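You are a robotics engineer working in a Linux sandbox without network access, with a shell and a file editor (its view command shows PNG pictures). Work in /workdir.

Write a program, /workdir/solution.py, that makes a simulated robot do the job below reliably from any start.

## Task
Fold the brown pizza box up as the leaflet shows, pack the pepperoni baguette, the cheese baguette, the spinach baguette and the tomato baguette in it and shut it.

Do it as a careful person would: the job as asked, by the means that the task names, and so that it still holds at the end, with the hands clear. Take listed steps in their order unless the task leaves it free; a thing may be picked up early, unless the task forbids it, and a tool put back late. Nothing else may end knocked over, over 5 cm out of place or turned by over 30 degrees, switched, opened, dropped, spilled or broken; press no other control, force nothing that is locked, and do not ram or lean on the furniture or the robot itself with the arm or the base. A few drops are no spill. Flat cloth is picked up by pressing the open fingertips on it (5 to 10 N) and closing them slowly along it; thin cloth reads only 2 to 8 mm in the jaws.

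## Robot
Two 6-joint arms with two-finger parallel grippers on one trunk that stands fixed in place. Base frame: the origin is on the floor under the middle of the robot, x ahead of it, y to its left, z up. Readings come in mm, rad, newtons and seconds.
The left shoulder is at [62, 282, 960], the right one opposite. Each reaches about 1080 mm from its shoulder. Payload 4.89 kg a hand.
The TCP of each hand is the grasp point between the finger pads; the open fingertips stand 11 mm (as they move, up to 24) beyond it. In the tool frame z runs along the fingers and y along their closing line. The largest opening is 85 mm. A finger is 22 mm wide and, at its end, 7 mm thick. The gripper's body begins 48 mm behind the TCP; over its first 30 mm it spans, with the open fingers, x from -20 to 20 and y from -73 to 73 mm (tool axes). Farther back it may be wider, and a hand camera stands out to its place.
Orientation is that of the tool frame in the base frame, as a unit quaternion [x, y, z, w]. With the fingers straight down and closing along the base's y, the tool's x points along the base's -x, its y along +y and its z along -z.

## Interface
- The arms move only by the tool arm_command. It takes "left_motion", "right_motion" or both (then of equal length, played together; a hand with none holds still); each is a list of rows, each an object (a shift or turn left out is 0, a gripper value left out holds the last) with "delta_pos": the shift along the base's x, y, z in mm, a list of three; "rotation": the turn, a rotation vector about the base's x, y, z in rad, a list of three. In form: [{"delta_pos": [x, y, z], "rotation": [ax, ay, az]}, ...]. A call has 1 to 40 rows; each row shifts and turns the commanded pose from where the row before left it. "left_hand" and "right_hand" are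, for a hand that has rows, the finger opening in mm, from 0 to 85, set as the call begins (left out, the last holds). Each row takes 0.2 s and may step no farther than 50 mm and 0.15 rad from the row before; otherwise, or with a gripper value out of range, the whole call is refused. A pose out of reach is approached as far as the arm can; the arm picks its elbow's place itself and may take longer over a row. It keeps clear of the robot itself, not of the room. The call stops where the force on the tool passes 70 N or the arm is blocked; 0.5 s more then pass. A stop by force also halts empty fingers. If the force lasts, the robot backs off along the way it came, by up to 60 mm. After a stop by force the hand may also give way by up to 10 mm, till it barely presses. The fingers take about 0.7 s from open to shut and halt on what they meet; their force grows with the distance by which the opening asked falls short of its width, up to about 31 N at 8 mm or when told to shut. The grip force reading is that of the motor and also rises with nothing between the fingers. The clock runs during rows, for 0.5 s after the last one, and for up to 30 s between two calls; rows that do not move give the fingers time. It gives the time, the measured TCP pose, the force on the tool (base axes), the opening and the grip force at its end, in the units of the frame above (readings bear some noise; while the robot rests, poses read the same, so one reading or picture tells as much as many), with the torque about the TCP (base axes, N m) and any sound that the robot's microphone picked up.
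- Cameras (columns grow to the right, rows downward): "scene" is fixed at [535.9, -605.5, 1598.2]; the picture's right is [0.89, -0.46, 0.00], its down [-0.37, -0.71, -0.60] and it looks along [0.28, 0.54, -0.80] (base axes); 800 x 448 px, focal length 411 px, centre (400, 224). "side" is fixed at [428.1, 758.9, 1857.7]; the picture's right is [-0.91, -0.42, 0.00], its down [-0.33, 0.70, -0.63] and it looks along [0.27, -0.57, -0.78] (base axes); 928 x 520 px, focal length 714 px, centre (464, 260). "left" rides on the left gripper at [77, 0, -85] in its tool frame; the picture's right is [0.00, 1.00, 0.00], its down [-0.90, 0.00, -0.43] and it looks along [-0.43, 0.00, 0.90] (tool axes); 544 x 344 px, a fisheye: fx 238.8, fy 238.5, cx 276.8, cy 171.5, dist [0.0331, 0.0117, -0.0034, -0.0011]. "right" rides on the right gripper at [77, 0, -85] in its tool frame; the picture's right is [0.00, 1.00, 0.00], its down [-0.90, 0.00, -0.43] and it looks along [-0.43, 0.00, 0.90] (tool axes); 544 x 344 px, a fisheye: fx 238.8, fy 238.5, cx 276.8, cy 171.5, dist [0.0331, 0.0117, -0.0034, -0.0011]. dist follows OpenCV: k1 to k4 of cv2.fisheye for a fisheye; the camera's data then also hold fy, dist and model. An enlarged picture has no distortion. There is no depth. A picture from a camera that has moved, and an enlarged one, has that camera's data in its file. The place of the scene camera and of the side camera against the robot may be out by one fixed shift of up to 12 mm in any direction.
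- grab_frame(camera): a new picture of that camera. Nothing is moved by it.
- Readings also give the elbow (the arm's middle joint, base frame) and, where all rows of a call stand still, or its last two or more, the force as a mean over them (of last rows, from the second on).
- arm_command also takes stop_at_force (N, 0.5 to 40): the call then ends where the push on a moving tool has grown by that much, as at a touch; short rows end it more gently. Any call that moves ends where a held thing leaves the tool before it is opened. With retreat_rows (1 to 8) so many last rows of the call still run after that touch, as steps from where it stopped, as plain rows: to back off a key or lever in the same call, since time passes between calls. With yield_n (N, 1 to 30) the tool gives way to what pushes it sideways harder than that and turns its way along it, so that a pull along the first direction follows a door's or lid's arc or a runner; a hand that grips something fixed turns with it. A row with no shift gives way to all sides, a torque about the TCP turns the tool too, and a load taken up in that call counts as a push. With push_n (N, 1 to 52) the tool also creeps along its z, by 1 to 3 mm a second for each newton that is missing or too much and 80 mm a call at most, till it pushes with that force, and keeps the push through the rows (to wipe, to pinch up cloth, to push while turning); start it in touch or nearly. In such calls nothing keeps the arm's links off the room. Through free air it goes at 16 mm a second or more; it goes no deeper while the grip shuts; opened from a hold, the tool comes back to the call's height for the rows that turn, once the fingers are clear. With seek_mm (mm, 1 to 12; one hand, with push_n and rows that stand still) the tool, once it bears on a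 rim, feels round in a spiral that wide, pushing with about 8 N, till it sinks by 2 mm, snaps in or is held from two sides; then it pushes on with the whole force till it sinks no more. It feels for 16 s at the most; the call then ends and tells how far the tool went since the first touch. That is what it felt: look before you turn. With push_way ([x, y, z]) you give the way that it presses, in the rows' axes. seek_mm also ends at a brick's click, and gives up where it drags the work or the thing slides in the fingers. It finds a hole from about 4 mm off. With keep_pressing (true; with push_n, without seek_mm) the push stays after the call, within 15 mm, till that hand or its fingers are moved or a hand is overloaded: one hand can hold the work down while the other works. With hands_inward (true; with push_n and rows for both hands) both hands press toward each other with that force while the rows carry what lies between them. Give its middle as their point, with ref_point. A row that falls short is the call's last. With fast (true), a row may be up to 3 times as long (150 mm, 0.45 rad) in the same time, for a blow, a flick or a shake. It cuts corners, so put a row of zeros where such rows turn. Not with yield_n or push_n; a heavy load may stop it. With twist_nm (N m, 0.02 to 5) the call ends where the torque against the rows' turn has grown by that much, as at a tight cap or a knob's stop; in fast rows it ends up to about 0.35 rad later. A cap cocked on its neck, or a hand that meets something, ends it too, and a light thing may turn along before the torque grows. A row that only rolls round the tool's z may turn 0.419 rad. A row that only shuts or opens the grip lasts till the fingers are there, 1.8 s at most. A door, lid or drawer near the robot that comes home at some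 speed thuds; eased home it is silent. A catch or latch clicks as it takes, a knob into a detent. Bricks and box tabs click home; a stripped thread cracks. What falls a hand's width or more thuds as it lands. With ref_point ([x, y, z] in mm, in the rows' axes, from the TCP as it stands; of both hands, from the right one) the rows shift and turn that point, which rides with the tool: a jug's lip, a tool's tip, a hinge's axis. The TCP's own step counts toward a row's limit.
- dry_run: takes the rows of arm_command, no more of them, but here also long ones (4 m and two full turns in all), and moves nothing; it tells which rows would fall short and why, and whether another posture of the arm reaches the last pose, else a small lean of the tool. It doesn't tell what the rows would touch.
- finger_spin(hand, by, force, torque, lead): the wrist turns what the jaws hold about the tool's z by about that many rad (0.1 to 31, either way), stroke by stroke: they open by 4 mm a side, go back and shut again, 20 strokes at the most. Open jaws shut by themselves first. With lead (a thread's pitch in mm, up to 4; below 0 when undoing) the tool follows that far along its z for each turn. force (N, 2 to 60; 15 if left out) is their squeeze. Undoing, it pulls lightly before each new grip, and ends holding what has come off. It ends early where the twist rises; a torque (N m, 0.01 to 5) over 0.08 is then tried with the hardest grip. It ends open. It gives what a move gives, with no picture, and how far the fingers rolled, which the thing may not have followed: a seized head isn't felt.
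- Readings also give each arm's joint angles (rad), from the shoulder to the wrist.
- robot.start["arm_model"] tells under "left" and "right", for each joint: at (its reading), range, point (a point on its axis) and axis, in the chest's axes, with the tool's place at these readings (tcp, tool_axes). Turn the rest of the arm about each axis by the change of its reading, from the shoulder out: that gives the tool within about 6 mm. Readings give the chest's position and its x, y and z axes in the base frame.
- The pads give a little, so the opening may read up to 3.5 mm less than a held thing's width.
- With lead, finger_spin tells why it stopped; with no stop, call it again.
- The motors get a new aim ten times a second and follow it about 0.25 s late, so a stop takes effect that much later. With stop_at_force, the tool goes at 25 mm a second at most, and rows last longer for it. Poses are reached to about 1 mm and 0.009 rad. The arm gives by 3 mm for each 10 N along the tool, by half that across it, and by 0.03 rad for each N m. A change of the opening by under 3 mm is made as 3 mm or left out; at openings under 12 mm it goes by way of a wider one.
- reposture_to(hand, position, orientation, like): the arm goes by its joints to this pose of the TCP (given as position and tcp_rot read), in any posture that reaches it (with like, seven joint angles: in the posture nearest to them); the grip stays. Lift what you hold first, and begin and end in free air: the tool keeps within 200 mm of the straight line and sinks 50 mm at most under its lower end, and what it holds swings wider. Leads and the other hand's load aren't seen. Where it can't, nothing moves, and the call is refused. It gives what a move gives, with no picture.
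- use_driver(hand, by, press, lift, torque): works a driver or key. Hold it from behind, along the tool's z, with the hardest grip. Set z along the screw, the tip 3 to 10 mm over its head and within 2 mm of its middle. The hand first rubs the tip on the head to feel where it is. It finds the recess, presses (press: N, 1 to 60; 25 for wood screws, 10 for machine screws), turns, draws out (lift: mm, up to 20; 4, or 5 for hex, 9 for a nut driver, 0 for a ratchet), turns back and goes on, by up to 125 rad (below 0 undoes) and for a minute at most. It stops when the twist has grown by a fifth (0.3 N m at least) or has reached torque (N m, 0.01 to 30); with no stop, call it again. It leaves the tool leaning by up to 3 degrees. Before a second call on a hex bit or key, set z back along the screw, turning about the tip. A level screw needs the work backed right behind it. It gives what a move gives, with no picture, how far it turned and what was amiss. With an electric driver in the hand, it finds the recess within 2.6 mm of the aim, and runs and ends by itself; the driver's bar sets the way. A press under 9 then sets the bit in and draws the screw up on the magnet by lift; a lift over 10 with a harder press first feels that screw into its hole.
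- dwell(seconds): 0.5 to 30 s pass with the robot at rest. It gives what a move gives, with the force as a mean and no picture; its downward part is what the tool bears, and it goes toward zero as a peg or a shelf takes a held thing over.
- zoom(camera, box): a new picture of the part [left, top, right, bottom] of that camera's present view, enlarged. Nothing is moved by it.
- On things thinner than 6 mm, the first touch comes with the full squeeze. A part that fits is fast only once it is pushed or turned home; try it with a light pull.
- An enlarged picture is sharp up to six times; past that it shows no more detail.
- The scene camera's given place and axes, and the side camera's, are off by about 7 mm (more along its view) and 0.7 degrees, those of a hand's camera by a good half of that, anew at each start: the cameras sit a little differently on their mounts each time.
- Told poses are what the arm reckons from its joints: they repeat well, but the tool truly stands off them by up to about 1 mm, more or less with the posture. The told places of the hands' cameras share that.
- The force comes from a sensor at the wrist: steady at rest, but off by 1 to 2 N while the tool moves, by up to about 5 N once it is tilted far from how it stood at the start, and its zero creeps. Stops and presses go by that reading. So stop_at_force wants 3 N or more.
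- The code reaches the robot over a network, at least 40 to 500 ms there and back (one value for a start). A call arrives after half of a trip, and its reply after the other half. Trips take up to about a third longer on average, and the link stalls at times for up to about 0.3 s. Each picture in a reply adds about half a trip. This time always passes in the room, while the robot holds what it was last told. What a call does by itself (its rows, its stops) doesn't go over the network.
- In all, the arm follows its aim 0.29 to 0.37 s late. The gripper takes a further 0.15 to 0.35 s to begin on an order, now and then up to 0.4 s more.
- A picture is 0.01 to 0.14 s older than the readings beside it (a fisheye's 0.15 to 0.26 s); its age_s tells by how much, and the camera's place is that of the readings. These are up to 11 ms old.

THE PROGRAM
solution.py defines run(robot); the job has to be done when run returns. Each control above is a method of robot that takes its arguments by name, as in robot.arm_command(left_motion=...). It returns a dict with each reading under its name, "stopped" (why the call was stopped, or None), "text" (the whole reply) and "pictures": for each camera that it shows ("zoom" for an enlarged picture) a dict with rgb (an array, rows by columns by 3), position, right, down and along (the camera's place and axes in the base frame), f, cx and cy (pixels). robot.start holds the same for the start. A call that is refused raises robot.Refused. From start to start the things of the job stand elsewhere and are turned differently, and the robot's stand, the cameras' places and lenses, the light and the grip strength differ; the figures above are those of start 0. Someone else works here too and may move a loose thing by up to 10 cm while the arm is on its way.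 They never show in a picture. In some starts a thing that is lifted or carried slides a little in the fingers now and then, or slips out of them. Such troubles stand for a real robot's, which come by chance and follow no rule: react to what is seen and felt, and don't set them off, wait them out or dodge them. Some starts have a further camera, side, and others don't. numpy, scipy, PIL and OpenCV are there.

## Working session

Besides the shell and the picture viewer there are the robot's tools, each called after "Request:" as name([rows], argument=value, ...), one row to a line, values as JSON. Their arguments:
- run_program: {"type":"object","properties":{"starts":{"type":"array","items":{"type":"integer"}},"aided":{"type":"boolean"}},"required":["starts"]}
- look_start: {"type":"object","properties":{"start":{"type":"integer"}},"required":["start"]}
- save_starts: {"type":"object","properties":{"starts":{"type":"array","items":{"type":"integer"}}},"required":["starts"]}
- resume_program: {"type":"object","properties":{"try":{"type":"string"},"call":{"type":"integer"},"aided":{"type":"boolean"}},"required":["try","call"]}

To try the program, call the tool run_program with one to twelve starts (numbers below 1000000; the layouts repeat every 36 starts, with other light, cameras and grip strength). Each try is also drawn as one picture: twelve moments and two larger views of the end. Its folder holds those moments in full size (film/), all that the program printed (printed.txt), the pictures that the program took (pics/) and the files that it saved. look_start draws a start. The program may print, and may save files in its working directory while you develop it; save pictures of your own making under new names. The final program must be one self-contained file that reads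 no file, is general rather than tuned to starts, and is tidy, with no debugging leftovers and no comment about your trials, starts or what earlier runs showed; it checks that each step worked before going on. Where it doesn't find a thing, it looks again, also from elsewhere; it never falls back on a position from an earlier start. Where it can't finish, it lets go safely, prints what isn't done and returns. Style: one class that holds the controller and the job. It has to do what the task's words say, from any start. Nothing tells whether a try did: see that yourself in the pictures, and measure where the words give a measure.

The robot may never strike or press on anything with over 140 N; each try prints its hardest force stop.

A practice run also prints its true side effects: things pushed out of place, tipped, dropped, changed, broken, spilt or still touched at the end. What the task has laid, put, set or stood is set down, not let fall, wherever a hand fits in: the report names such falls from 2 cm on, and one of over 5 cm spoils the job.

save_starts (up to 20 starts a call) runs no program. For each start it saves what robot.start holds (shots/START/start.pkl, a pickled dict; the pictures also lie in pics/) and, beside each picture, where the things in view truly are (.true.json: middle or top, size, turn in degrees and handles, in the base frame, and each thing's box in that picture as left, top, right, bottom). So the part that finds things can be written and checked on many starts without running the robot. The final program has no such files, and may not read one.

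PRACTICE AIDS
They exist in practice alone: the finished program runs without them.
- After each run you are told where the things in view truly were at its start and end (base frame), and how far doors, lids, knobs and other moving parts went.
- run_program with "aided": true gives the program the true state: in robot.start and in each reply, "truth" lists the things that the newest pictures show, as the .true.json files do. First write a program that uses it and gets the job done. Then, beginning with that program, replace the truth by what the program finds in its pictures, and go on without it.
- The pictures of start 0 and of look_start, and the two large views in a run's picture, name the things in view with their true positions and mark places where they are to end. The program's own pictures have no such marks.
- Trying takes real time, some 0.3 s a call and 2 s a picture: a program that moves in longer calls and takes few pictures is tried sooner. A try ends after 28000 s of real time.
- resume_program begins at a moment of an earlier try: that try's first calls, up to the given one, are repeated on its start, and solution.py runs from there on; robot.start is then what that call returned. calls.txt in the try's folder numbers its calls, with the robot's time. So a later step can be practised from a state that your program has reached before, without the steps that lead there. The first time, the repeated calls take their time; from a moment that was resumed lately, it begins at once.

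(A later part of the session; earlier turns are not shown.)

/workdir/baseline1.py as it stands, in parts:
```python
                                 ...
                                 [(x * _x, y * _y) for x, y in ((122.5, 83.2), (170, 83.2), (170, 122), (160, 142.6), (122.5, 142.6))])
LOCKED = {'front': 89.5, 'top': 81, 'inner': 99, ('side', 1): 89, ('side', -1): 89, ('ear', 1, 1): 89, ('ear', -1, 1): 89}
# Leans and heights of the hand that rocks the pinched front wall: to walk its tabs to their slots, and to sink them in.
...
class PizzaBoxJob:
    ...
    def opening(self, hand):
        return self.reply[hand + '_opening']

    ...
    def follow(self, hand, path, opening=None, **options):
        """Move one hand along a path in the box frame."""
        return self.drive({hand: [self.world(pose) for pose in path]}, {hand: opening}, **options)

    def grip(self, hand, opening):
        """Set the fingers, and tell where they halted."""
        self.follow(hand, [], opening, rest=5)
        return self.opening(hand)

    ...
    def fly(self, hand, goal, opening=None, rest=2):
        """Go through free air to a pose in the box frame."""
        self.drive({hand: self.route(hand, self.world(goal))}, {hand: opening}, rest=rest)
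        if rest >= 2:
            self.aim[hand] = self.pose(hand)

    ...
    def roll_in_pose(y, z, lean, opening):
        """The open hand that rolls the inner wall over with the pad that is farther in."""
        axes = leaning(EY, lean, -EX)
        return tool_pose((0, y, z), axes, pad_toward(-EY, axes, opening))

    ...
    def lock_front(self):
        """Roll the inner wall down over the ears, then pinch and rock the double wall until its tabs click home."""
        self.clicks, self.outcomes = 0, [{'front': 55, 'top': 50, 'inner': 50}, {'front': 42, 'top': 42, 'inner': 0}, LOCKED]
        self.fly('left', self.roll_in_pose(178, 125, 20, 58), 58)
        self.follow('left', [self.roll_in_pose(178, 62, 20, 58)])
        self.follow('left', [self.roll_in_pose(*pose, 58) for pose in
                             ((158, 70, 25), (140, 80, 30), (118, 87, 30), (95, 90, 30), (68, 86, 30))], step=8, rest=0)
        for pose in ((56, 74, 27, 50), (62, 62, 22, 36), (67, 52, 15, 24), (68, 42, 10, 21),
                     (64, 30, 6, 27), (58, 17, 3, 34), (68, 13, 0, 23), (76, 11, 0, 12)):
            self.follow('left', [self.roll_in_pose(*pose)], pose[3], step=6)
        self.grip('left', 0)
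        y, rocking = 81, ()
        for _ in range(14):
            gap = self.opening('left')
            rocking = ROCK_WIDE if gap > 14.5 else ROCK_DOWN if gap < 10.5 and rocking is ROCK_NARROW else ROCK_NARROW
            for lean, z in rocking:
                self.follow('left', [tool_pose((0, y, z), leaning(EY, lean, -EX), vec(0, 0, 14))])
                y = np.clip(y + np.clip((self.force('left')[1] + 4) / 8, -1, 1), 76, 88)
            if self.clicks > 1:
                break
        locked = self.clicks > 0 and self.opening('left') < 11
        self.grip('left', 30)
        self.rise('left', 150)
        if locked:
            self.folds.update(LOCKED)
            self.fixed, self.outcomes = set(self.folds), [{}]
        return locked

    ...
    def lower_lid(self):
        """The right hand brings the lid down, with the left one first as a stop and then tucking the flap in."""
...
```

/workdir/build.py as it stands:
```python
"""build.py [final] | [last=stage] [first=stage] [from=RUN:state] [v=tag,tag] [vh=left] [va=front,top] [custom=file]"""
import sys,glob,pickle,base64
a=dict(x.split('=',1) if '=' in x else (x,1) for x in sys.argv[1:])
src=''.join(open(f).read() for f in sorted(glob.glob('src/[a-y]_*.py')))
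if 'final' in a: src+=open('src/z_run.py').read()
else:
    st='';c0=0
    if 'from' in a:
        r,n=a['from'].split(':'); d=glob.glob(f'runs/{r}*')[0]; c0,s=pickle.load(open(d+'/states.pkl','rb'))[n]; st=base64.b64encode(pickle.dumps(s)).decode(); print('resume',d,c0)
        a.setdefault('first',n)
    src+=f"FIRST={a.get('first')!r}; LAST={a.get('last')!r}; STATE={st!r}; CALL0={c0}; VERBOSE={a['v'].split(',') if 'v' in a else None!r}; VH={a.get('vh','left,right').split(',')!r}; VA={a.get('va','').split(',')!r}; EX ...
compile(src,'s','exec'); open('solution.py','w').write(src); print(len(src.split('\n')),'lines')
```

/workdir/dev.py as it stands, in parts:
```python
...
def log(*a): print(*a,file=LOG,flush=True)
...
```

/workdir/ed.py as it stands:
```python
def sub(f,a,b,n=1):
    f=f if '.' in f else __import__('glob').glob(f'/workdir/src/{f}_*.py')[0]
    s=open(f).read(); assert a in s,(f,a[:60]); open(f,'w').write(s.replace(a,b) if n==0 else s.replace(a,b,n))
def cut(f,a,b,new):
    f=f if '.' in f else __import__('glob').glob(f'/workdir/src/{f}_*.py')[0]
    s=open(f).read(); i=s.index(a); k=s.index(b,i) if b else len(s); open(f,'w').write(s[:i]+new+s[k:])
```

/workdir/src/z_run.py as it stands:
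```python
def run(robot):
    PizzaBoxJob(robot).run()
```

View /workdir/v/a.png

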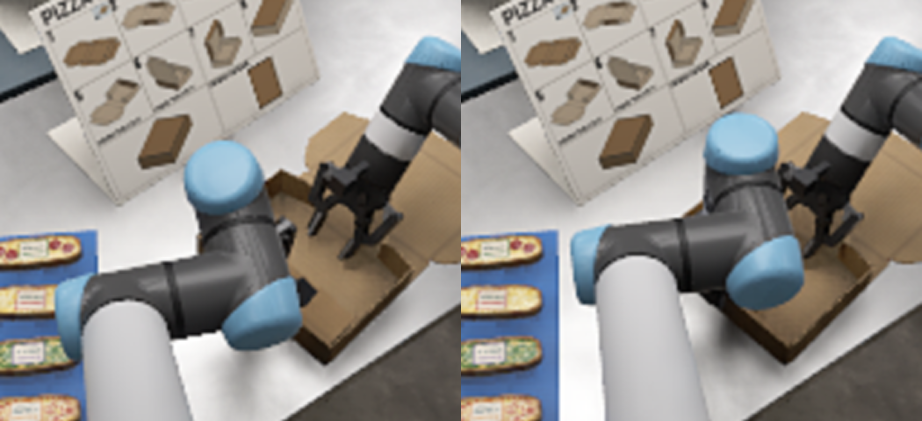

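Request:
resume_program(try="076_start5", call=144, aided=true)

```text
start 5: the program ran to its end; ended at 374 s after 1 calls; force stops 0; side effects: snack box is still touched; snack box front is still touched; snack box inner is still touched; picture: runs/078_start5/film.png
truly, at the start (base frame, mm): brown pizza box middle [811.0, -95.0, 741.0], turned -170.0 degrees; pepperoni baguette middle [969.0, 177.0, 757.0], turned 63.0 degrees; brown pizza box inside top [811.0, -96.0, 743.0], turned -170.0 degrees; cheese baguette middle [898.0, 215.0, 757.0], turned 58.0 degrees; spinach baguette middle [828.0, 253.0, 757.0], turned 62.0 degrees; tomato baguette middle [758.0, 292.0, 757.0], turned 60.0 degrees; brown pizza box right side middle [668.0, -120.0, 741.0], turned to 0.0 degrees (shut 90.0, open 0.0); brown pizza box right back ear middle [687.0, -231.0, 741.0], turned to 0.0 degrees (shut 90.0, open 0.0); brown pizza box right front ear middle [648.0, -9.0, 741.0], turned to -0.0 degrees (shut 90.0, open 0.0); baguette board middle [863.0, 234.0, 744.0], turned 61.0 degrees; brown pizza box right lid wing middle [716.0, -339.0, 741.0], turned to 0.0 degrees (shut 90.0, open 0.0); brown pizza box back wall middle [830.0, -206.0, 741.0], turned to -0.0 degrees (shut 90.0, open 0.0); brown pizza box inner wall middle [782.0, 75.0, 741.0], turned to -0.0 degrees (shut 90.0, open 0.0); brown pizza box front wall middle [792.0, 17.0, 741.0], turned to -0.0 degrees (shut 90.0, open 0.0); brown pizza box lid middle [849.0, -313.0, 741.0], turned to 0.0 degrees (shut 90.0, open 0.0); brown pizza box wall top middle [787.0, 46.0, 741.0], turned to -0.0 degrees (shut 90.0, open 0.0)
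truly, at the end (base frame, mm): brown pizza box middle [743.0, -121.0, 741.0], turned -170.0 degrees; pepperoni baguette middle [969.0, 177.0, 757.0], turned 63.0 degrees; brown pizza box inside top [743.0, -122.0, 743.0], turned -170.0 degrees; cheese baguette middle [898.0, 215.0, 757.0], turned 58.0 degrees; spinach baguette middle [828.0, 253.0, 757.0], turned 62.0 degrees; tomato baguette middle [758.0, 292.0, 757.0], turned 60.0 degrees; brown pizza box wall top middle [728.0, -39.0, 794.0], turned to 98.8 degrees (shut 90.0, open 0.0); brown pizza box inner wall middle [732.0, -57.0, 772.0], turned to 47.2 degrees (shut 90.0, open 0.0); brown pizza box front wall middle [728.0, -36.0, 768.0], turned to 90.4 degrees (shut 90.0, open 0.0); brown pizza box back wall middle [763.0, -232.0, 742.0], turned to 0.0 degrees (shut 90.0, open 0.0); brown pizza box left back ear middle [848.0, -193.0, 768.0], turned to 78.0 degrees (shut 90.0, open 0.0); brown pizza box right back ear middle [670.0, -224.0, 768.0], turned to 79.4 degrees (shut 90.0, open 0.0); brown pizza box left front ear middle [816.0, -23.0, 768.0], turned to 90.0 degrees (shut 90.0, open 0.0); brown pizza box right front ear middle [640.0, -55.0, 768.0], turned to 90.0 degrees (shut 90.0, open 0.0); brown pizza box left side middle [860.0, -99.0, 768.0], turned to 90.1 degrees (shut 90.0, open 0.0); brown pizza box right side middle [626.0, -142.0, 768.0], turned to 90.1 degrees (shut 90.0, open 0.0)
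truly, parts that move: brown pizza box right side turns from 90 (shut) to 0 (open) degrees: 0 at the start, 0 to 90.1 on the way, 90.1 at the end; brown pizza box right back ear turns from 90 (shut) to 0 (open) degrees: 0 at the start, 0 to 79.4 on the way, 79.4 at the end; brown pizza box right front ear turns from 90 (shut) to 0 (open) degrees: -0 at the start, -0 to 92.8 on the way, 90 at the end; brown pizza box right lid wing turns from 90 (shut) to 0 (open) degrees: 0 at the start, 0 to 0 on the way, 0 at the end; brown pizza box back wall turns from 90 (shut) to 0 (open) degrees: -0 at the start, -0 to -0 on the way, 0 at the end; brown pizza box inner wall turns from 90 (shut) to 0 (open) degrees: -0 at the start, -0 to 47.2 on the way, 47.2 at the end; brown pizza box front wall turns from 90 (shut) to 0 (open) degrees: -0 at the start, -0 to 90.5 on the way, 90.4 at the end; brown pizza box lid turns from 90 (shut) to 0 (open) degrees: 0 at the start, 0 to 0 on the way, -0 at the end
```

Request:
resume_program(try="076_start5", call=147, aided=true)

```text
start 5: the program ran to its end; ended at 379 s after 1 calls; force stops 0; side effects: snack box is still touched; snack box front is still touched; snack box inner is still touched; picture: runs/079_start5/film.png
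truly, at the start (base frame, mm): brown pizza box middle [811.0, -95.0, 741.0], turned -170.0 degrees; pepperoni baguette middle [969.0, 177.0, 757.0], turned 63.0 degrees; brown pizza box inside top [811.0, -96.0, 743.0], turned -170.0 degrees; cheese baguette middle [898.0, 215.0, 757.0], turned 58.0 degrees; spinach baguette middle [828.0, 253.0, 757.0], turned 62.0 degrees; tomato baguette middle [758.0, 292.0, 757.0], turned 60.0 degrees; brown pizza box right side middle [668.0, -120.0, 741.0], turned to 0.0 degrees (shut 90.0, open 0.0); brown pizza box right back ear middle [687.0, -231.0, 741.0], turned to 0.0 degrees (shut 90.0, open 0.0); brown pizza box right front ear middle [648.0, -9.0, 741.0], turned to -0.0 degrees (shut 90.0, open 0.0); baguette board middle [863.0, 234.0, 744.0], turned 61.0 degrees; brown pizza box right lid wing middle [716.0, -339.0, 741.0], turned to 0.0 degrees (shut 90.0, open 0.0); brown pizza box back wall middle [830.0, -206.0, 741.0], turned to -0.0 degrees (shut 90.0, open 0.0); brown pizza box inner wall middle [782.0, 75.0, 741.0], turned to -0.0 degrees (shut 90.0, open 0.0); brown pizza box front wall middle [792.0, 17.0, 741.0], turned to -0.0 degrees (shut 90.0, open 0.0); brown pizza box lid middle [849.0, -313.0, 741.0], turned to 0.0 degrees (shut 90.0, open 0.0); brown pizza box wall top middle [787.0, 46.0, 741.0], turned to -0.0 degrees (shut 90.0, open 0.0)
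truly, at the end (base frame, mm): brown pizza box middle [743.0, -120.0, 741.0], turned -170.0 degrees; pepperoni baguette middle [969.0, 177.0, 757.0], turned 63.0 degrees; brown pizza box inside top [743.0, -122.0, 743.0], turned -170.0 degrees; cheese baguette middle [898.0, 215.0, 757.0], turned 58.0 degrees; spinach baguette middle [828.0, 253.0, 757.0], turned 62.0 degrees; tomato baguette middle [758.0, 292.0, 757.0], turned 60.0 degrees; brown pizza box inner wall middle [730.0, -50.0, 770.0], turned to 62.6 degrees (shut 90.0, open 0.0); brown pizza box wall top middle [728.0, -37.0, 794.0], turned to 97.2 degrees (shut 90.0, open 0.0); brown pizza box front wall middle [727.0, -34.0, 768.0], turned to 88.8 degrees (shut 90.0, open 0.0); brown pizza box back wall middle [764.0, -232.0, 742.0], turned to 0.0 degrees (shut 90.0, open 0.0); brown pizza box left back ear middle [848.0, -192.0, 768.0], turned to 78.0 degrees (shut 90.0, open 0.0); brown pizza box right back ear middle [671.0, -224.0, 768.0], turned to 79.4 degrees (shut 90.0, open 0.0); brown pizza box left side middle [860.0, -99.0, 768.0], turned to 90.1 degrees (shut 90.0, open 0.0); brown pizza box right side middle [626.0, -142.0, 768.0], turned to 90.1 degrees (shut 90.0, open 0.0); brown pizza box lid middle [783.0, -338.0, 742.0], turned to -0.0 degrees (shut 90.0, open 0.0); brown pizza box left lid wing middle [917.0, -317.0, 742.0], turned to 0.0 degrees (shut 90.0, open 0.0)
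truly, parts that move: brown pizza box right side turns from 90 (shut) to 0 (open) degrees: 0 at the start, 0 to 90.1 on the way, 90.1 at the end; brown pizza box right back ear turns from 90 (shut) to 0 (open) degrees: 0 at the start, 0 to 79.4 on the way, 79.4 at the end; brown pizza box right front ear turns from 90 (shut) to 0 (open) degrees: -0 at the start, -0 to -0 on the way, -0 at the end; brown pizza box right lid wing turns from 90 (shut) to 0 (open) degrees: 0 at the start, 0 to 0 on the way, 0 at the end; brown pizza box back wall turns from 90 (shut) to 0 (open) degrees: -0 at the start, -0 to -0 on the way, 0 at the end; brown pizza box inner wall turns from 90 (shut) to 0 (open) degrees: -0 at the start, -0 to 62.6 on the way, 62.6 at the end; brown pizza box front wall turns from 90 (shut) to 0 (open) degrees: -0 at the start, -0 to 90.4 on the way, 88.8 at the end; brown pizza box lid turns from 90 (shut) to 0 (open) degrees: 0 at the start, 0 to 0 on the way, -0 at the end
```

```bash
cd /workdir && cut -c1-160 runs/078_start5/log.txt runs/079_start5/log.txt
```

```text
  . 0 l [ 0.7 74.4 39. ] F[-0.6 -4.7 21.5] o32.5 e-+=90 e++=90 front=90 top=99 inner=45 [50.2 12.5]
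  . 1 l [ 0.8 74.5 38.7] F[-0.5 -4.5 21.3] o32.5 e-+=90 e++=90 front=90 top=99 inner=47 [51.6 11.6]
end 136 s-=90 s+=90 e-+=90 e++=90 e--=79 e+-=78 front=90 top=99 inner=47 
  . 0 l [ 0.3 72.8 21.7] F[  1.6 -22.5  16.5] o42.5 front=89 top=97 inner=62 [62.6  6.9]
  . 1 l [ 0.3 72.9 21.7] F[  2.  -22.4  16.4] o42.5 front=89 top=97 inner=63 [62.6  7. ]
end 136 s-=90 s+=90 e--=79 e+-=78 front=89 top=97 inner=63 
```

```bash
cd /workdir && for r in runs/05[3-9]* runs/06[0-3]*; do if grep -q "def lock_front" $r/solution.py; then echo "== $r $(grep -c click $r/log.txt) $(tail -1 $r/log.txt | cut -c1-110)"; awk '/def lock_front/{f=1} f&&/grip\(.left., 0\)/{exit} f' $r/solution.py | grep '(.*[0-9]*, [0-9]*, [0-9]*)' | grep -v outcomes | cut -c9-170 | md5sum | cut -c1-6; fi; done; awk '/def lock_front/{f=1} f&&/grip\(.left., 0\)/{exit} f' runs/055*/solution.py | cut -c1-170;  grep -h "^CUSTOM\|CUSTOM=" runs/05[6-9]*/solution.py | sed 's/.*CUSTOM=//' | cut -c1-700
```

```text
== runs/053_start34 1 end 251 s-=89 s+=90 e-+=90 e++=90 e--=80 e+-=79 front=90 top=80 inner=99
7ed477
== runs/054_start27 0 end 215 s-=87 s+=86 e-+=79 e++=78 e--=79 e+-=78 front=23 top=56 inner=62 lid=16
a3c299
== runs/054_start34 1 end 257 s-=89 s+=89 e-+=90 e++=90 e--=84 e+-=84 front=90 top=78 inner=101 back=38 lid=19 w-=49
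a3c299
== runs/055_start27 1 end 168 s-=90 s+=89 e-+=90 e++=90 e--=80 e+-=78 front=90 top=80 inner=99
a3c299
== runs/056_start27 1 end 171 s-=90 s+=89 e-+=90 e++=90 e--=80 e+-=79 front=90 top=81 inner=98
a3c299
== runs/057_start34 0 end 232 s-=89 s+=89 e-+=90 e++=90 e--=85 e+-=85 front=90 top=78 inner=101 back=42 lid=15 w-=38
a3c299
== runs/058_start34 0 end 232 s-=89 s+=89 e-+=90 e++=90 e--=85 e+-=85 front=90 top=78 inner=101 back=41 lid=15 w-=38
a3c299
== runs/059_start27 0 end 155 s-=82 s+=79 e-+=-13 e++=-11 e--=79 e+-=74
a3c299
== runs/059_start34 1 end 306 s-=89 s+=89 e-+=90 e++=90 e--=79 e+-=79 front=90 top=78 inner=101 back=6 lid=22 flap=-37 w-=90 w+=90
a3c299
== runs/060_start34 0 end 306 s-=89 s+=89 e-+=90 e++=90 e--=79 e+-=79 front=90 top=78 inner=101 back=5 lid=21 flap=-36
a3c299
== runs/061_start34 0 end 285 s-=88 s+=88 e-+=90 e++=90 e--=83 e+-=83 front=90 top=78 inner=101 back=30 lid=30 flap=-5 w+=92
a3c299
== runs/062_start27 0 end 163 s-=87 s+=79 e-+=-13 e++=-9 e--=81 e+-=63
a3c299
== runs/062_start34 1 end 209 s-=88 s+=88 e-+=90 e++=90 e--=80 e+-=78 front=90 top=78 inner=101 back=14 lid=13
a3c299
== runs/063_start34 0 end 205 s-=88 s+=88 e-+=90 e++=90 e--=85 e+-=85 front=90 top=78 inner=101 back=42 lid=14
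a3c299
    def lock_front(self):
        """Roll the inner wall down over the ears, then pinch and rock the double wall until its tabs click home."""
        self.clicks = 0
        self.fly('left', self.roll_in_pose(178, 125, 20, 58), 58)
        self.follow('left', [self.roll_in_pose(178, 62, 20, 58)])
        self.follow('left', [self.roll_in_pose(*pose, 58) for pose in
                             ((158, 70, 25), (140, 80, 30), (118, 87, 30), (95, 90, 30), (68, 86, 30))], step=8, rest=0)
        for pose in ((56, 74, 27, 50), (62, 62, 22, 36), (67, 52, 15, 24), (68, 42, 10, 21),
                     (64, 30, 6, 27), (58, 17, 3, 34), (68, 13, 0, 23), (76, 11, 0, 12)):
            self.follow('left', [self.roll_in_pose(*pose)], pose[3], step=6)
"j.tag='x'\ntry: j.lock_front()\nexcept Blocked as e: log(e)\n"
"j.tag='x'\ntry: j.fold_wing(-1)\nexcept Blocked as e: log(e, j.reply['text'][:600])\n"
"j.tag='x'\n_n=j.note\ndef note(r):\n    _n(r); t=[l for l in r['text'].split('\\n') if not re.match(r'(left_|right_|t:|chest)',l)]\n    log('     q',np.array(r['right_joint angles'])*57.3,' | '.join(t)[:400])\nj.note=note\ndef dry(path):\n    rows=[row for _,row in j.subdivide(j.pose('right'),[j.world(p) for p in path],40)]\n    log('DRY',robot.dry_run(right_motion=rows)['text'][:700])\n_f=j.follow\ndef follow(h,path,*a,**k):\n    if path and j.robot.n in (3,10): dry(path)\n    return _f(h,path,*a,**k)\nj.follow=follow\ntry: j.fold_wing(-1)\nexcept Blocked as e: log(e)\n"
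''
''
```

```bash
cd /workdir && for r in runs/05[0-3]*; do echo "== $r"; awk '/def lock_front/{f=1} f&&/def check_lid|def raise_lid|def fold_sides/{exit} f' $r/solution.py | sed -n '4,12p' | cut -c9-170 ; tail -1 $r/log.txt | cut -c1-120; done; cut -c1-130 runs/052*/log.txt | head -24
```

```text
== runs/050_start34
self.fly('left', self.roll_in_pose(150, 120, 30, 58), 58)
self.follow('left', [self.roll_in_pose(140, 88, 30, 58)], rest=0)
for pose in ((95, 90, 30, 58), (68, 86, 30, 58), (49, 74, 25, 58), (39, 57, 20, 58), (41, 40, 14, 53),
             (48, 27, 8, 45), (58, 17, 3, 34), (68, 13, 0, 23), (76, 11, 0, 12)):
    self.follow('left', [self.roll_in_pose(*pose)], pose[3], step=6)
self.grip('left', 0)
self.wait(8)
locked = False
for _ in range(6):
end 106 s-=87 s+=90 e-+=-14 e++=-11 e--=-14 e+-=136
== runs/051_start27
self.fly('left', self.roll_in_pose(178, 125, 20, 58), 58)
self.follow('left', [self.roll_in_pose(178, 62, 20, 58)])
self.follow('left', [self.roll_in_pose(*pose, 58) for pose in ((158, 70, 25), (140, 80, 30), (118, 87, 30))], step=8, rest=0)
for pose in ((95, 90, 30, 58), (68, 86, 30, 58), (49, 74, 25, 58), (39, 57, 20, 58), (41, 40, 14, 53),
             (48, 27, 8, 45), (58, 17, 3, 34), (68, 13, 0, 23), (76, 11, 0, 12)):
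    self.follow('left', [self.roll_in_pose(*pose)], pose[3], step=6)
self.grip('left', 0)
self.wait(8)
locked = False
end 106 s-=86 s+=86 e-+=-12 e++=-10 e--=-12 e+-=1 front=1
== runs/051_start34
self.fly('left', self.roll_in_pose(178, 125, 20, 58), 58)
self.follow('left', [self.roll_in_pose(178, 62, 20, 58)])
self.follow('left', [self.roll_in_pose(*pose, 58) for pose in ((158, 70, 25), (140, 80, 30), (118, 87, 30))], step=8, rest=0)
for pose in ((95, 90, 30, 58), (68, 86, 30, 58), (49, 74, 25, 58), (39, 57, 20, 58), (41, 40, 14, 53),
             (48, 27, 8, 45), (58, 17, 3, 34), (68, 13, 0, 23), (76, 11, 0, 12)):
    self.follow('left', [self.roll_in_pose(*pose)], pose[3], step=6)
self.grip('left', 0)
self.wait(8)
locked = False
end 267 s-=86 s+=85 e-+=84 e++=83 e--=71 e+-=79 front=48 top=20 inner=64 back=3
== runs/052_start34
self.fly('left', self.roll_in_pose(178, 125, 20, 58), 58)
self.follow('left', [self.roll_in_pose(178, 62, 20, 58)])
self.follow('left', [self.roll_in_pose(*pose, 58) for pose in ((158, 70, 25), (140, 80, 30), (118, 87, 30))], step=8, rest=0)
for pose in ((95, 90, 30, 58), (68, 86, 30, 58), (49, 74, 25, 58), (39, 57, 20, 58), (41, 40, 14, 53),
             (48, 27, 8, 45), (58, 17, 3, 34), (68, 13, 0, 23), (76, 11, 0, 12)):
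    self.follow('left', [self.roll_in_pose(*pose)], pose[3], step=6)
self.grip('left', 0)
self.wait(8)
locked = False
end 261 s-=89 s+=89 e-+=90 e++=90 e--=80 e+-=79 front=90 top=72 inner=108
== runs/053_start34
self.fly('left', self.roll_in_pose(178, 125, 20, 58), 58)
self.follow('left', [self.roll_in_pose(178, 62, 20, 58)])
self.follow('left', [self.roll_in_pose(*pose, 58) for pose in ((158, 70, 25), (140, 80, 30), (118, 87, 30))], step=8, rest=0)
for pose in ((95, 90, 30, 58), (68, 86, 30, 58), (49, 74, 25, 58), (39, 57, 20, 58), (41, 40, 14, 53),
             (48, 27, 8, 45), (58, 17, 3, 34), (68, 13, 0, 23), (76, 11, 0, 12)):
    self.follow('left', [self.roll_in_pose(*pose)], pose[3], step=6)
self.grip('left', 0)
self.wait(8)
locked = False
end 251 s-=89 s+=90 e-+=90 e++=90 e--=80 e+-=79 front=90 top=80 inner=99
  . 1 l [ -0.1 205.3 116.2] F[ 0.2 -1.3  0.2] o58.5 front=52 top=33 inner=1 [122.  100.4]
  . 2 l [ -0.4 205.   51.7] F[-0.8 -0.5 -0.1] o58.5 front=52 top=33 inner=1 [122.1 100.3]
  . 4 l [  0.  142.8  71.5] F[-0.3 -0.3 -0.2] o58.5 front=60 top=34 inner=1 [108.3 104.2]
  . 6 l [ -0.2 120.   75.3] F[-1.   0.6  0.3] o58.5 front=72 top=36 inner=1 [ 83.6 105.8]
  . 8 l [ 0.  93.9 71. ] F[-0.1  1.1  1.1] o58.0 front=87 top=40 inner=3 [53.3 98.4]
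  . 10 l [ 0.4 75.5 63.6] F[-1.5  2.5  5.3] o59.5 front=92 top=48 inner=11 [35.7 83.1]
  . 12 l [ 0.6 65.9 51.9] F[-0.5  0.2  8.4] o60.8 front=92 top=46 inner=37 [30.  63.3]
  . 14 l [ 0.3 66.3 38. ] F[ 1.7 -1.   7.5] o55.2 front=91 top=61 inner=52 [33.7 37.9]
  . 16 l [-0.2 69.3 25.1] F[ 0.1 -1.1  4.3] o45.5 front=87 top=80 inner=52 [43.4 24.2]
  . 18 l [-0.2 74.  17. ] F[ 1.4 -2.2  4. ] o35.2 front=88 top=87 inner=62 [54.5 12.7]
  . 20 l [-0.5 77.7 13.7] F[ 0.8 -3.9  2.9] o23.5 front=89 top=91 inner=71 [64.5  6.9]
  . 22 l [-0.6 79.8 13.5] F[-2.6 -3.2  6.4] o17.2 front=89 top=77 inner=93 [71.1  6.8]
  . 24 l [-0.4 83.3 13.4] F[-4.4  5.4  7.8] o9.5 front=90 top=71 inner=109 [80.3  6.3]
  . 26 l [-0.2 83.2 13.4] F[-3.8  4.7  8.1] o9.5 front=90 top=71 inner=109 [80.2  6.3]
  . 28 l [-0.1 83.  13.4] F[-3.6  8.8  3.2] o9.5 front=90 top=71 inner=109 [80.2  6.3]
  . 30 l [-0.  83.  13.4] F[-2.5  8.1  8.3] o9.5 front=90 top=71 inner=109 [80.2  6.3]
  . 32 l [ 0.1 82.9 13.4] F[-3.7  9.4 13.3] o9.5 front=90 top=71 inner=109 [80.3  6.3]
  . 34 l [ 0.1 83.1 13.4] F[-3.2  4.  14.5] o9.5 front=90 top=72 inner=109 [80.3  6.3]
  . 36 l [ 0.1 83.  13.4] F[-4.   4.1 18.2] o9.5 front=90 top=72 inner=109 [80.3  6.3]
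  . 38 l [ 0.1 83.  13.3] F[-4.1  4.1 18.3] o9.5 front=90 top=72 inner=108 [80.3  6.3]
end 261 s-=89 s+=89 e-+=90 e++=90 e--=80 e+-=79 front=90 top=72 inner=108
```

```bash
cd /workdir && python - <<'E'
from ed import *
cut('g','''    def lock_front(self):
''','''        self.grip('left', 0)
        y, rocking''','''    def roll_front(self):
        """Catch the front wall, tighten its top crease close in between the fingers, then roll the inner wall down."""
        if self.folds.get('inner', 0) < 20:
            catch = ((178, 125, 20), (178, 62, 20), (158, 70, 25), (140, 80, 30), (118, 87, 30), (95, 90, 30), (68, 86, 30))
        else:
            catch = ((110, 125, 30), (110, 62, 30), (80, 66, 30), (58, 72, 30))
        self.fly('left', self.roll_in_pose(*catch[0], 58), 58)
        self.follow('left', [self.roll_in_pose(*catch[1], 58)])
        self.follow('left', [self.roll_in_pose(*pose, 58) for pose in catch[2:]], step=8, rest=0)
        for pose in ((56, 74, 27, 50), (62, 62, 22, 36), (67, 51, 15, 24), (65, 57, 20, 27), (50, 55, 20, 42),
                     (45, 38, 13, 47), (48, 27, 8, 45), (58, 17, 3, 34), (68, 13, 0, 23), (76, 11, 0, 12)):
            self.follow('left', [self.roll_in_pose(*pose)], pose[3], step=6)

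    def lock_front(self):
        """Roll the inner wall down over the ears, then pinch and rock the double wall until its tabs click home."""
        self.clicks, self.outcomes = 0, [CURLED, {'front': 42, 'top': 42, 'inner': 0}, LOCKED]
        self.roll_front()
''')
sub('g','''        if locked:
            self.folds.update(LOCKED)
            self.fixed, self.outcomes = set(self.folds), [{}]
''','''        self.folds.update(LOCKED if locked else CURLED)
        if locked:
            self.fixed, self.outcomes = set(self.folds), [{}]
''')
sub('g',"""            if self.clicks > 1:
""","""            if self.clicks > 1 or self.opening('left') < 5:
""")
sub('g',"self.clicks > 0 and self.opening('left') < 11","self.clicks > 0 and 5 < self.opening('left') < 12")
sub('a',"LOCKED = {","CURLED = {'front': 52, 'top': 55, 'inner': 50}\nLOCKED = {")
E
cat > c1.py <<'E'
j.tag='x'
j.lock_front()
E
python build.py from=076_start5:lock_front v=x vh=left va=inner,top,front custom=c1.py
```

```text
resume runs/076_start5 135
1508 lines
```

Request:
resume_program(try="076_start5", call=135, aided=true)

```text
start 5: the program ran to its end; ended at 399 s after 27 calls; force stops 0; side effects: snack box is still touched; picture: runs/080_start5/film.png
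truly, at the start (base frame, mm): brown pizza box middle [811.0, -95.0, 741.0], turned -170.0 degrees; pepperoni baguette middle [969.0, 177.0, 757.0], turned 63.0 degrees; brown pizza box inside top [811.0, -96.0, 743.0], turned -170.0 degrees; cheese baguette middle [898.0, 215.0, 757.0], turned 58.0 degrees; spinach baguette middle [828.0, 253.0, 757.0], turned 62.0 degrees; tomato baguette middle [758.0, 292.0, 757.0], turned 60.0 degrees; brown pizza box right side middle [668.0, -120.0, 741.0], turned to 0.0 degrees (shut 90.0, open 0.0); brown pizza box right back ear middle [687.0, -231.0, 741.0], turned to 0.0 degrees (shut 90.0, open 0.0); brown pizza box right front ear middle [648.0, -9.0, 741.0], turned to -0.0 degrees (shut 90.0, open 0.0); baguette board middle [863.0, 234.0, 744.0], turned 61.0 degrees; brown pizza box right lid wing middle [716.0, -339.0, 741.0], turned to 0.0 degrees (shut 90.0, open 0.0); brown pizza box back wall middle [830.0, -206.0, 741.0], turned to -0.0 degrees (shut 90.0, open 0.0); brown pizza box inner wall middle [782.0, 75.0, 741.0], turned to -0.0 degrees (shut 90.0, open 0.0); brown pizza box front wall middle [792.0, 17.0, 741.0], turned to -0.0 degrees (shut 90.0, open 0.0); brown pizza box lid middle [849.0, -313.0, 741.0], turned to 0.0 degrees (shut 90.0, open 0.0); brown pizza box wall top middle [787.0, 46.0, 741.0], turned to -0.0 degrees (shut 90.0, open 0.0)
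truly, at the end (base frame, mm): brown pizza box middle [744.0, -120.0, 741.0], turned -170.0 degrees; pepperoni baguette middle [969.0, 177.0, 757.0], turned 63.0 degrees; brown pizza box inside top [744.0, -122.0, 743.0], turned -170.0 degrees; cheese baguette middle [898.0, 215.0, 757.0], turned 58.0 degrees; spinach baguette middle [828.0, 253.0, 757.0], turned 62.0 degrees; tomato baguette middle [758.0, 292.0, 757.0], turned 60.0 degrees; brown pizza box back wall middle [764.0, -232.0, 742.0], turned to 0.0 degrees (shut 90.0, open 0.0); brown pizza box wall top middle [728.0, -38.0, 795.0], turned to 79.5 degrees (shut 90.0, open 0.0); brown pizza box right back ear middle [671.0, -224.0, 768.0], turned to 79.4 degrees (shut 90.0, open 0.0); brown pizza box left back ear middle [849.0, -192.0, 768.0], turned to 78.0 degrees (shut 90.0, open 0.0); brown pizza box inner wall middle [729.0, -42.0, 770.0], turned to 99.6 degrees (shut 90.0, open 0.0); brown pizza box front wall middle [728.0, -35.0, 768.0], turned to 89.6 degrees (shut 90.0, open 0.0); brown pizza box left side middle [861.0, -99.0, 768.0], turned to 89.9 degrees (shut 90.0, open 0.0); brown pizza box right side middle [627.0, -142.0, 768.0], turned to 90.0 degrees (shut 90.0, open 0.0); brown pizza box right front ear middle [640.0, -55.0, 768.0], turned to 89.6 degrees (shut 90.0, open 0.0); brown pizza box left front ear middle [817.0, -22.0, 768.0], turned to 89.6 degrees (shut 90.0, open 0.0)
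truly, parts that move: brown pizza box right side turns from 90 (shut) to 0 (open) degrees: 0 at the start, 0 to 90 on the way, 90 at the end; brown pizza box right back ear turns from 90 (shut) to 0 (open) degrees: 0 at the start, 0 to 79.4 on the way, 79.4 at the end; brown pizza box right front ear turns from 90 (shut) to 0 (open) degrees: -0 at the start, -0 to 93.1 on the way, 89.6 at the end; brown pizza box right lid wing turns from 90 (shut) to 0 (open) degrees: 0 at the start, 0 to 0 on the way, 0 at the end; brown pizza box back wall turns from 90 (shut) to 0 (open) degrees: -0 at the start, -0 to -0 on the way, 0 at the end; brown pizza box inner wall turns from 90 (shut) to 0 (open) degrees: -0 at the start, -0 to 108.9 on the way, 99.6 at the end; brown pizza box front wall turns from 90 (shut) to 0 (open) degrees: -0 at the start, -0 to 90.5 on the way, 89.6 at the end; brown pizza box lid turns from 90 (shut) to 0 (open) degrees: 0 at the start, 0 to 0 on the way, -0 at the end
```

```bash
cd /workdir && cut -c1-140 runs/080_start5/log.txt; cat > c1.py <<'E'
j.tag='x'; j.folds.update(CURLED)
j.lock_front()
E
python build.py from=076_start5:lock_front v=x vh=left va=inner,top,front custom=c1.py
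```

```text
  . 1 l [  0.1 204.6 116.1] F[-1.2 -1.2 -0.9] o58.9 front=43 top=44 inner=1 [127.   94.5]
  . 2 l [ -0.1 205.7  51.3] F[-0.8 -0.7 -0.8] o58.9 front=43 top=44 inner=1 [127.   94.5]
  . 3 l [ 0.8 93.8 71. ] F[-1.3  0.3 -0.7] o58.3 front=77 top=58 inner=3 [56.6 91.8]
  . 4 l [ 0.8 78.4 62.9] F[-1.8  0.9  1.2] o50.8 front=81 top=68 inner=6 [42.9 77.9]
  . 5 l [ 0.6 78.7 58.9] F[-2.6  0.3  6.4] o36.9 front=81 top=75 inner=9 [40.  69.5]
  . 6 l [ 1.  78.9 51.8] F[-0.2  0.6  8.6] o23.9 front=87 top=89 inner=10 [32.9 50.4]
  . 7 l [ 1.  78.6 53.5] F[-0.1  1.   2.8] o27.3 front=88 top=82 inner=6 [31.1 58.8]
  . 8 l [ 1.  70.5 49.4] F[-0.4  1.4  2.8] o42.8 front=90 top=84 inner=6 [29.1 54.7]
  . 9 l [ 1.  66.7 36.5] F[ 0.4 -1.9  7.6] o48.7 front=90 top=98 inner=14 [33.  34.1]
  . 10 l [ 1.1 68.4 28.3] F[ 0.5 -2.9  7.5] o47.7 front=90 top=98 inner=33 [42.  19.8]
  . 11 l [ 0.4 74.4 17.5] F[-0.8 -2.7  4.5] o34.7 front=90 top=98 inner=50 [53.1 10.8]
  . 12 l [ 0.4 76.  14.8] F[ 1.1 -8.4  4.1] o24.8 front=90 top=97 inner=61 [61.3  7. ]
  . 13 l [ 0.4 77.8 14.8] F[ -0.  -10.3   7.7] o22.0 front=89 top=90 inner=73 [65.   6.9]
  . 14 l [ 0.5 78.5 14.7] F[-1.3 -6.4  7.7] o20.5 front=89 top=86 inner=79 [66.7  6.9]
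  . 15 l [ 0.4 81.  15.1] F[-0.7  2.4  2.6] o14.9 front=89 top=73 inner=99 [73.5  6.8]
  . 16 l [ 0.5 81.  15.4] F[ 1.6 -2.4  2. ] o15.2 front=89 top=70 inner=102 [73.6  7.1]
  . 17 l [ 0.  81.9 14.8] F[-0.6  1.7  3.5] o12.7 front=90 top=71 inner=104 [75.8  6.7]
  . 18 l [ 0.4 82.3 15.2] F[-0.7 -2.1  2.2] o12.7 front=90 top=70 inner=105 [76.1  6.7]
  . 19 l [ 0.5 82.5 15.1] F[ 1.8 -3.7  2.9] o12.1 front=90 top=69 inner=108 [78.1  6.6]
  . 20 l [ 0.5 83.3 15. ] F[0.6 1.9 1.5] o10.5 front=90 top=70 inner=109 [78.9  6.6]
  . 21 l [ 0.5 83.7 14.4] F[-0.6  1.8  4.3] o9.3 front=90 top=72 inner=108 [80.3  6.3]
  . 22 l [ 0.4 83.8 14.4] F[-1.1 -0.5  9.1] o9.3 front=90 top=72 inner=108 [80.3  6.3]
  . 23 l [ 0.5 84.1 14.5] F[-1.9  2.1  7.9] o9.9 front=90 top=75 inner=106 [80.2  5.9]
    24 heard: click, click
  . 24 l [ 0.6 84.6 14.1] F[1.  0.2 6.8] o11.5 front=90 top=79 inner=101 [80.2  5.4]
  . 25 l [ 0.7 84.  13.7] F[ 0.5 -5.5  0. ] o9.3 front=90 top=79 inner=101 [80.3  5.5]
  . 26 l [ 0.7 83.6 15. ] F[-0.1 -0.6  0.8] o30.4 front=90 top=80 inner=100 [79.1  5.5]
  . 27 l [ -0.2  87.1 125.9] F[-0.2 -0.5  0.4] o30.4 front=90 top=80 inner=100 [79.1  5.5]
end 162 s-=90 s+=90 e-+=90 e++=90 e--=79 e+-=78 front=90 top=80 inner=100 
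resume runs/076_start5 135
1508 lines
```

Request:
resume_program(try="076_start5", call=207, aided=true)

```text
start 5: the program ran to its end; ended at 507 s after 24 calls; force stops 0; side effects: snack box is still touched; picture: runs/081_start5/film.png
truly, at the start (base frame, mm): brown pizza box middle [811.0, -95.0, 741.0], turned -170.0 degrees; pepperoni baguette middle [969.0, 177.0, 757.0], turned 63.0 degrees; brown pizza box inside top [811.0, -96.0, 743.0], turned -170.0 degrees; cheese baguette middle [898.0, 215.0, 757.0], turned 58.0 degrees; spinach baguette middle [828.0, 253.0, 757.0], turned 62.0 degrees; tomato baguette middle [758.0, 292.0, 757.0], turned 60.0 degrees; brown pizza box right side middle [668.0, -120.0, 741.0], turned to 0.0 degrees (shut 90.0, open 0.0); brown pizza box right back ear middle [687.0, -231.0, 741.0], turned to 0.0 degrees (shut 90.0, open 0.0); brown pizza box right front ear middle [648.0, -9.0, 741.0], turned to -0.0 degrees (shut 90.0, open 0.0); baguette board middle [863.0, 234.0, 744.0], turned 61.0 degrees; brown pizza box right lid wing middle [716.0, -339.0, 741.0], turned to 0.0 degrees (shut 90.0, open 0.0); brown pizza box back wall middle [830.0, -206.0, 741.0], turned to -0.0 degrees (shut 90.0, open 0.0); brown pizza box inner wall middle [782.0, 75.0, 741.0], turned to -0.0 degrees (shut 90.0, open 0.0); brown pizza box front wall middle [792.0, 17.0, 741.0], turned to -0.0 degrees (shut 90.0, open 0.0); brown pizza box lid middle [849.0, -313.0, 741.0], turned to 0.0 degrees (shut 90.0, open 0.0); brown pizza box wall top middle [787.0, 46.0, 741.0], turned to -0.0 degrees (shut 90.0, open 0.0)
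truly, at the end (base frame, mm): brown pizza box middle [745.0, -120.0, 741.0], turned -169.0 degrees; pepperoni baguette middle [969.0, 177.0, 757.0], turned 63.0 degrees; brown pizza box inside top [745.0, -122.0, 743.0], turned -169.0 degrees; cheese baguette middle [898.0, 215.0, 757.0], turned 58.0 degrees; spinach baguette middle [828.0, 253.0, 757.0], turned 62.0 degrees; tomato baguette middle [758.0, 292.0, 757.0], turned 60.0 degrees; brown pizza box back wall middle [766.0, -232.0, 741.0], turned to 0.0 degrees (shut 90.0, open 0.0); brown pizza box right back ear middle [673.0, -224.0, 768.0], turned to 79.3 degrees (shut 90.0, open 0.0); brown pizza box wall top middle [729.0, -38.0, 795.0], turned to 80.3 degrees (shut 90.0, open 0.0); brown pizza box left back ear middle [851.0, -191.0, 769.0], turned to 77.9 degrees (shut 90.0, open 0.0); brown pizza box inner wall middle [730.0, -42.0, 770.0], turned to 98.8 degrees (shut 90.0, open 0.0); brown pizza box front wall middle [729.0, -35.0, 768.0], turned to 89.5 degrees (shut 90.0, open 0.0); brown pizza box right side middle [628.0, -143.0, 768.0], turned to 89.5 degrees (shut 90.0, open 0.0); brown pizza box left side middle [862.0, -98.0, 768.0], turned to 88.8 degrees (shut 90.0, open 0.0); brown pizza box lid middle [786.0, -338.0, 741.0], turned to -0.0 degrees (shut 90.0, open 0.0); brown pizza box right lid wing middle [654.0, -366.0, 742.0], turned to 0.0 degrees (shut 90.0, open 0.0)
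truly, parts that move: brown pizza box right side turns from 90 (shut) to 0 (open) degrees: 0 at the start, 0 to 90.1 on the way, 89.5 at the end; brown pizza box right back ear turns from 90 (shut) to 0 (open) degrees: 0 at the start, 0 to 79.4 on the way, 79.3 at the end; brown pizza box right front ear turns from 90 (shut) to 0 (open) degrees: -0 at the start, -0 to -0 on the way, -0 at the end; brown pizza box right lid wing turns from 90 (shut) to 0 (open) degrees: 0 at the start, 0 to 0 on the way, 0 at the end; brown pizza box back wall turns from 90 (shut) to 0 (open) degrees: -0 at the start, -0 to 1.4 on the way, 0 at the end; brown pizza box inner wall turns from 90 (shut) to 0 (open) degrees: -0 at the start, -0 to 108.9 on the way, 98.8 at the end; brown pizza box front wall turns from 90 (shut) to 0 (open) degrees: -0 at the start, -0 to 90.5 on the way, 89.5 at the end; brown pizza box lid turns from 90 (shut) to 0 (open) degrees: 0 at the start, 0 to 0 on the way, -0 at the end
```

```bash
cd /workdir && cut -c1-140 runs/081_start5/log.txt
```

```text
  . 1 l [  0.1 135.5 110.8] F[-1.6 -0.6 -1.5] o58.3 front=51 top=57 inner=36 [76.9 78.8]
  . 2 l [  0.5 134.7  47.4] F[-1.8 -0.6 -0.6] o58.3 front=51 top=57 inner=36 [76.9 78.8]
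  . 3 l [-0.  83.  57.3] F[-1.5  1.  -1.7] o58.9 front=64 top=57 inner=36 [60.  74.5]
  . 4 l [-0.1 79.3 62.1] F[-1.   2.  -7.5] o57.7 front=68 top=43 inner=50 [57.  73.7]
  . 5 l [ 0.2 79.9 57.2] F[-0.2  1.5 -6.3] o56.4 front=68 top=41 inner=58 [55.5 68.2]
  . 6 l [ 0.1 79.4 51.7] F[-0.2  1.6 -3.5] o55.5 front=68 top=41 inner=66 [53.8 61.2]
  . 7 l [ 0.  79.6 53.9] F[ 1.9  2.4 -6.2] o55.5 front=69 top=36 inner=66 [54.4 65.5]
  . 8 l [ 0.3 73.2 55.5] F[-3.7  9.6 10.1] o56.4 front=76 top=31 inner=64 [48.  66.9]
  . 9 l [ 0.4 69.3 39.8] F[-5.2  7.1 10. ] o53.6 front=78 top=47 inner=67 [44.7 48.1]
  . 10 l [ 0.5 68.2 27.7] F[ 1.  -2.9  3.8] o48.4 front=81 top=54 inner=74 [45.8 34.3]
  . 11 l [ 0.3 71.2 16.6] F[ 3.1 -8.2 -2.6] o36.3 front=86 top=38 inner=106 [54.1 21.1]
  . 12 l [-0.7 77.9 13.7] F[ 1.1 -2.5  0.1] o23.9 front=88 top=71 inner=92 [65.   9.4]
  . 13 l [-0.2 79.1 13. ] F[-0.8 -2.7 -0.6] o23.9 front=89 top=74 inner=90 [66.4  8.5]
  . 14 l [ 0.3 80.6 11.7] F[-0.5 -4.3 -0.1] o16.4 front=89 top=74 inner=97 [72.3  6.8]
  . 15 l [ 0.4 83.7 11.6] F[-2.5  3.6  2.5] o9.3 front=90 top=72 inner=108 [80.3  6.3]
  . 16 l [ 0.6 82.4 12. ] F[ 1.6  1.4 -5.4] o12.1 front=90 top=70 inner=109 [79.2  6.5]
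  . 17 l [ 0.6 83.4 11.6] F[-1.2  2.5 -6.5] o9.6 front=90 top=75 inner=105 [80.2  5.9]
  . 18 l [ 0.6 83.6 13.5] F[ 0.3  3.2 -3.2] o9.3 front=90 top=76 inner=104 [80.2  5.7]
  . 19 l [ 0.5 83.7 11.6] F[2.4 1.2 1.5] o9.6 front=90 top=76 inner=104 [80.3  5.8]
  . 20 l [ 0.9 83.9 11.4] F[-0.3  2.2  1.9] o9.9 front=90 top=78 inner=102 [80.3  5.6]
    21 heard: click, click
  . 21 l [ 0.6 84.1 13.8] F[ 2.1 -1.   2.8] o11.2 front=90 top=80 inner=100 [80.3  5.3]
  . 22 l [ 0.8 83.8 11.3] F[ 2.7 -6.3 -6.3] o9.3 front=90 top=80 inner=100 [80.4  5.4]
  . 23 l [ 0.9 84.1 13.2] F[ 0.5 -0.2  0.2] o30.1 front=90 top=80 inner=99 [79.1  5.4]
  . 24 l [  0.2  85.6 127.6] F[-0.4 -0.7  0.2] o30.1 front=90 top=80 inner=99 [79.1  5.4]
end 159 s-=90 s+=89 e--=79 e+-=78 front=90 top=80 inner=99 
```

```bash
cd /workdir && python - <<'E'
from ed import *
cut('g','''        if self.folds.get('inner', 0) < 20:
''','''            self.follow('left', [self.roll_in_pose(*pose)], pose[3], step=6)
''','''        if self.folds.get('inner', 0) < 20:
            opening, catch = 58, ((178, 125, 20), (178, 62, 20), (158, 70, 25), (140, 80, 30), (118, 87, 30), (95, 90, 30), (68, 86, 30), (54, 75, 27))
        else:
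            opening, catch = 40, ((115, 125, 35), (115, 61, 35), (92, 62, 35), (78, 66, 32))
        self.fly('left', self.roll_in_pose(*catch[0], opening), opening)
        self.follow('left', [self.roll_in_pose(*catch[1], opening)])
        self.follow('left', [self.roll_in_pose(*pose, opening) for pose in catch[2:]], step=8, rest=0)
        for pose in ((62, 62, 22, 36), (67, 51, 15, 24), (65, 57, 20, 27), (50, 55, 20, 42), (45, 38, 13, 47),
                     (48, 27, 8, 45), (58, 17, 3, 34), (68, 13, 0, 23), (76, 11, 0, 12)):
''')
sub('g',"(68, 86, 30), (54, 75, 27))","(68, 86, 30))")
sub('g',"for pose in ((62, 62, 22, 36), (67, 51","for pose in ((56, 74, 27, 50), (62, 62, 22, 36), (67, 51")
sub('g',"(50, 55, 20, 42), (45, 38, 13, 47),\n                     (48, 27, 8, 45), (58, 17, 3, 34), (68, 13, 0, 23), (76, 11, 0, 12)):","(50, 55, 20, 42),\n                     (45, 38, 13, 47), (48, 27, 8, 45), (58, 17, 3, 34), (68, 13, 0, 23), (76, 11, 0, 12))[opening < 50:]:")
E
python rv.py 076_start11 2 544 79 80 81 82; cat > c1.py <<'E'
j.tag='x'
try: log(j.lower_lid())
except Blocked as e: log(e)
E
python build.py from=076_start11:lower_lid v=x vh=left,right va=back,lid,flap,w-,w+ custom=c1.py
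```

```text
resume runs/076_start11 407
1508 lines
```

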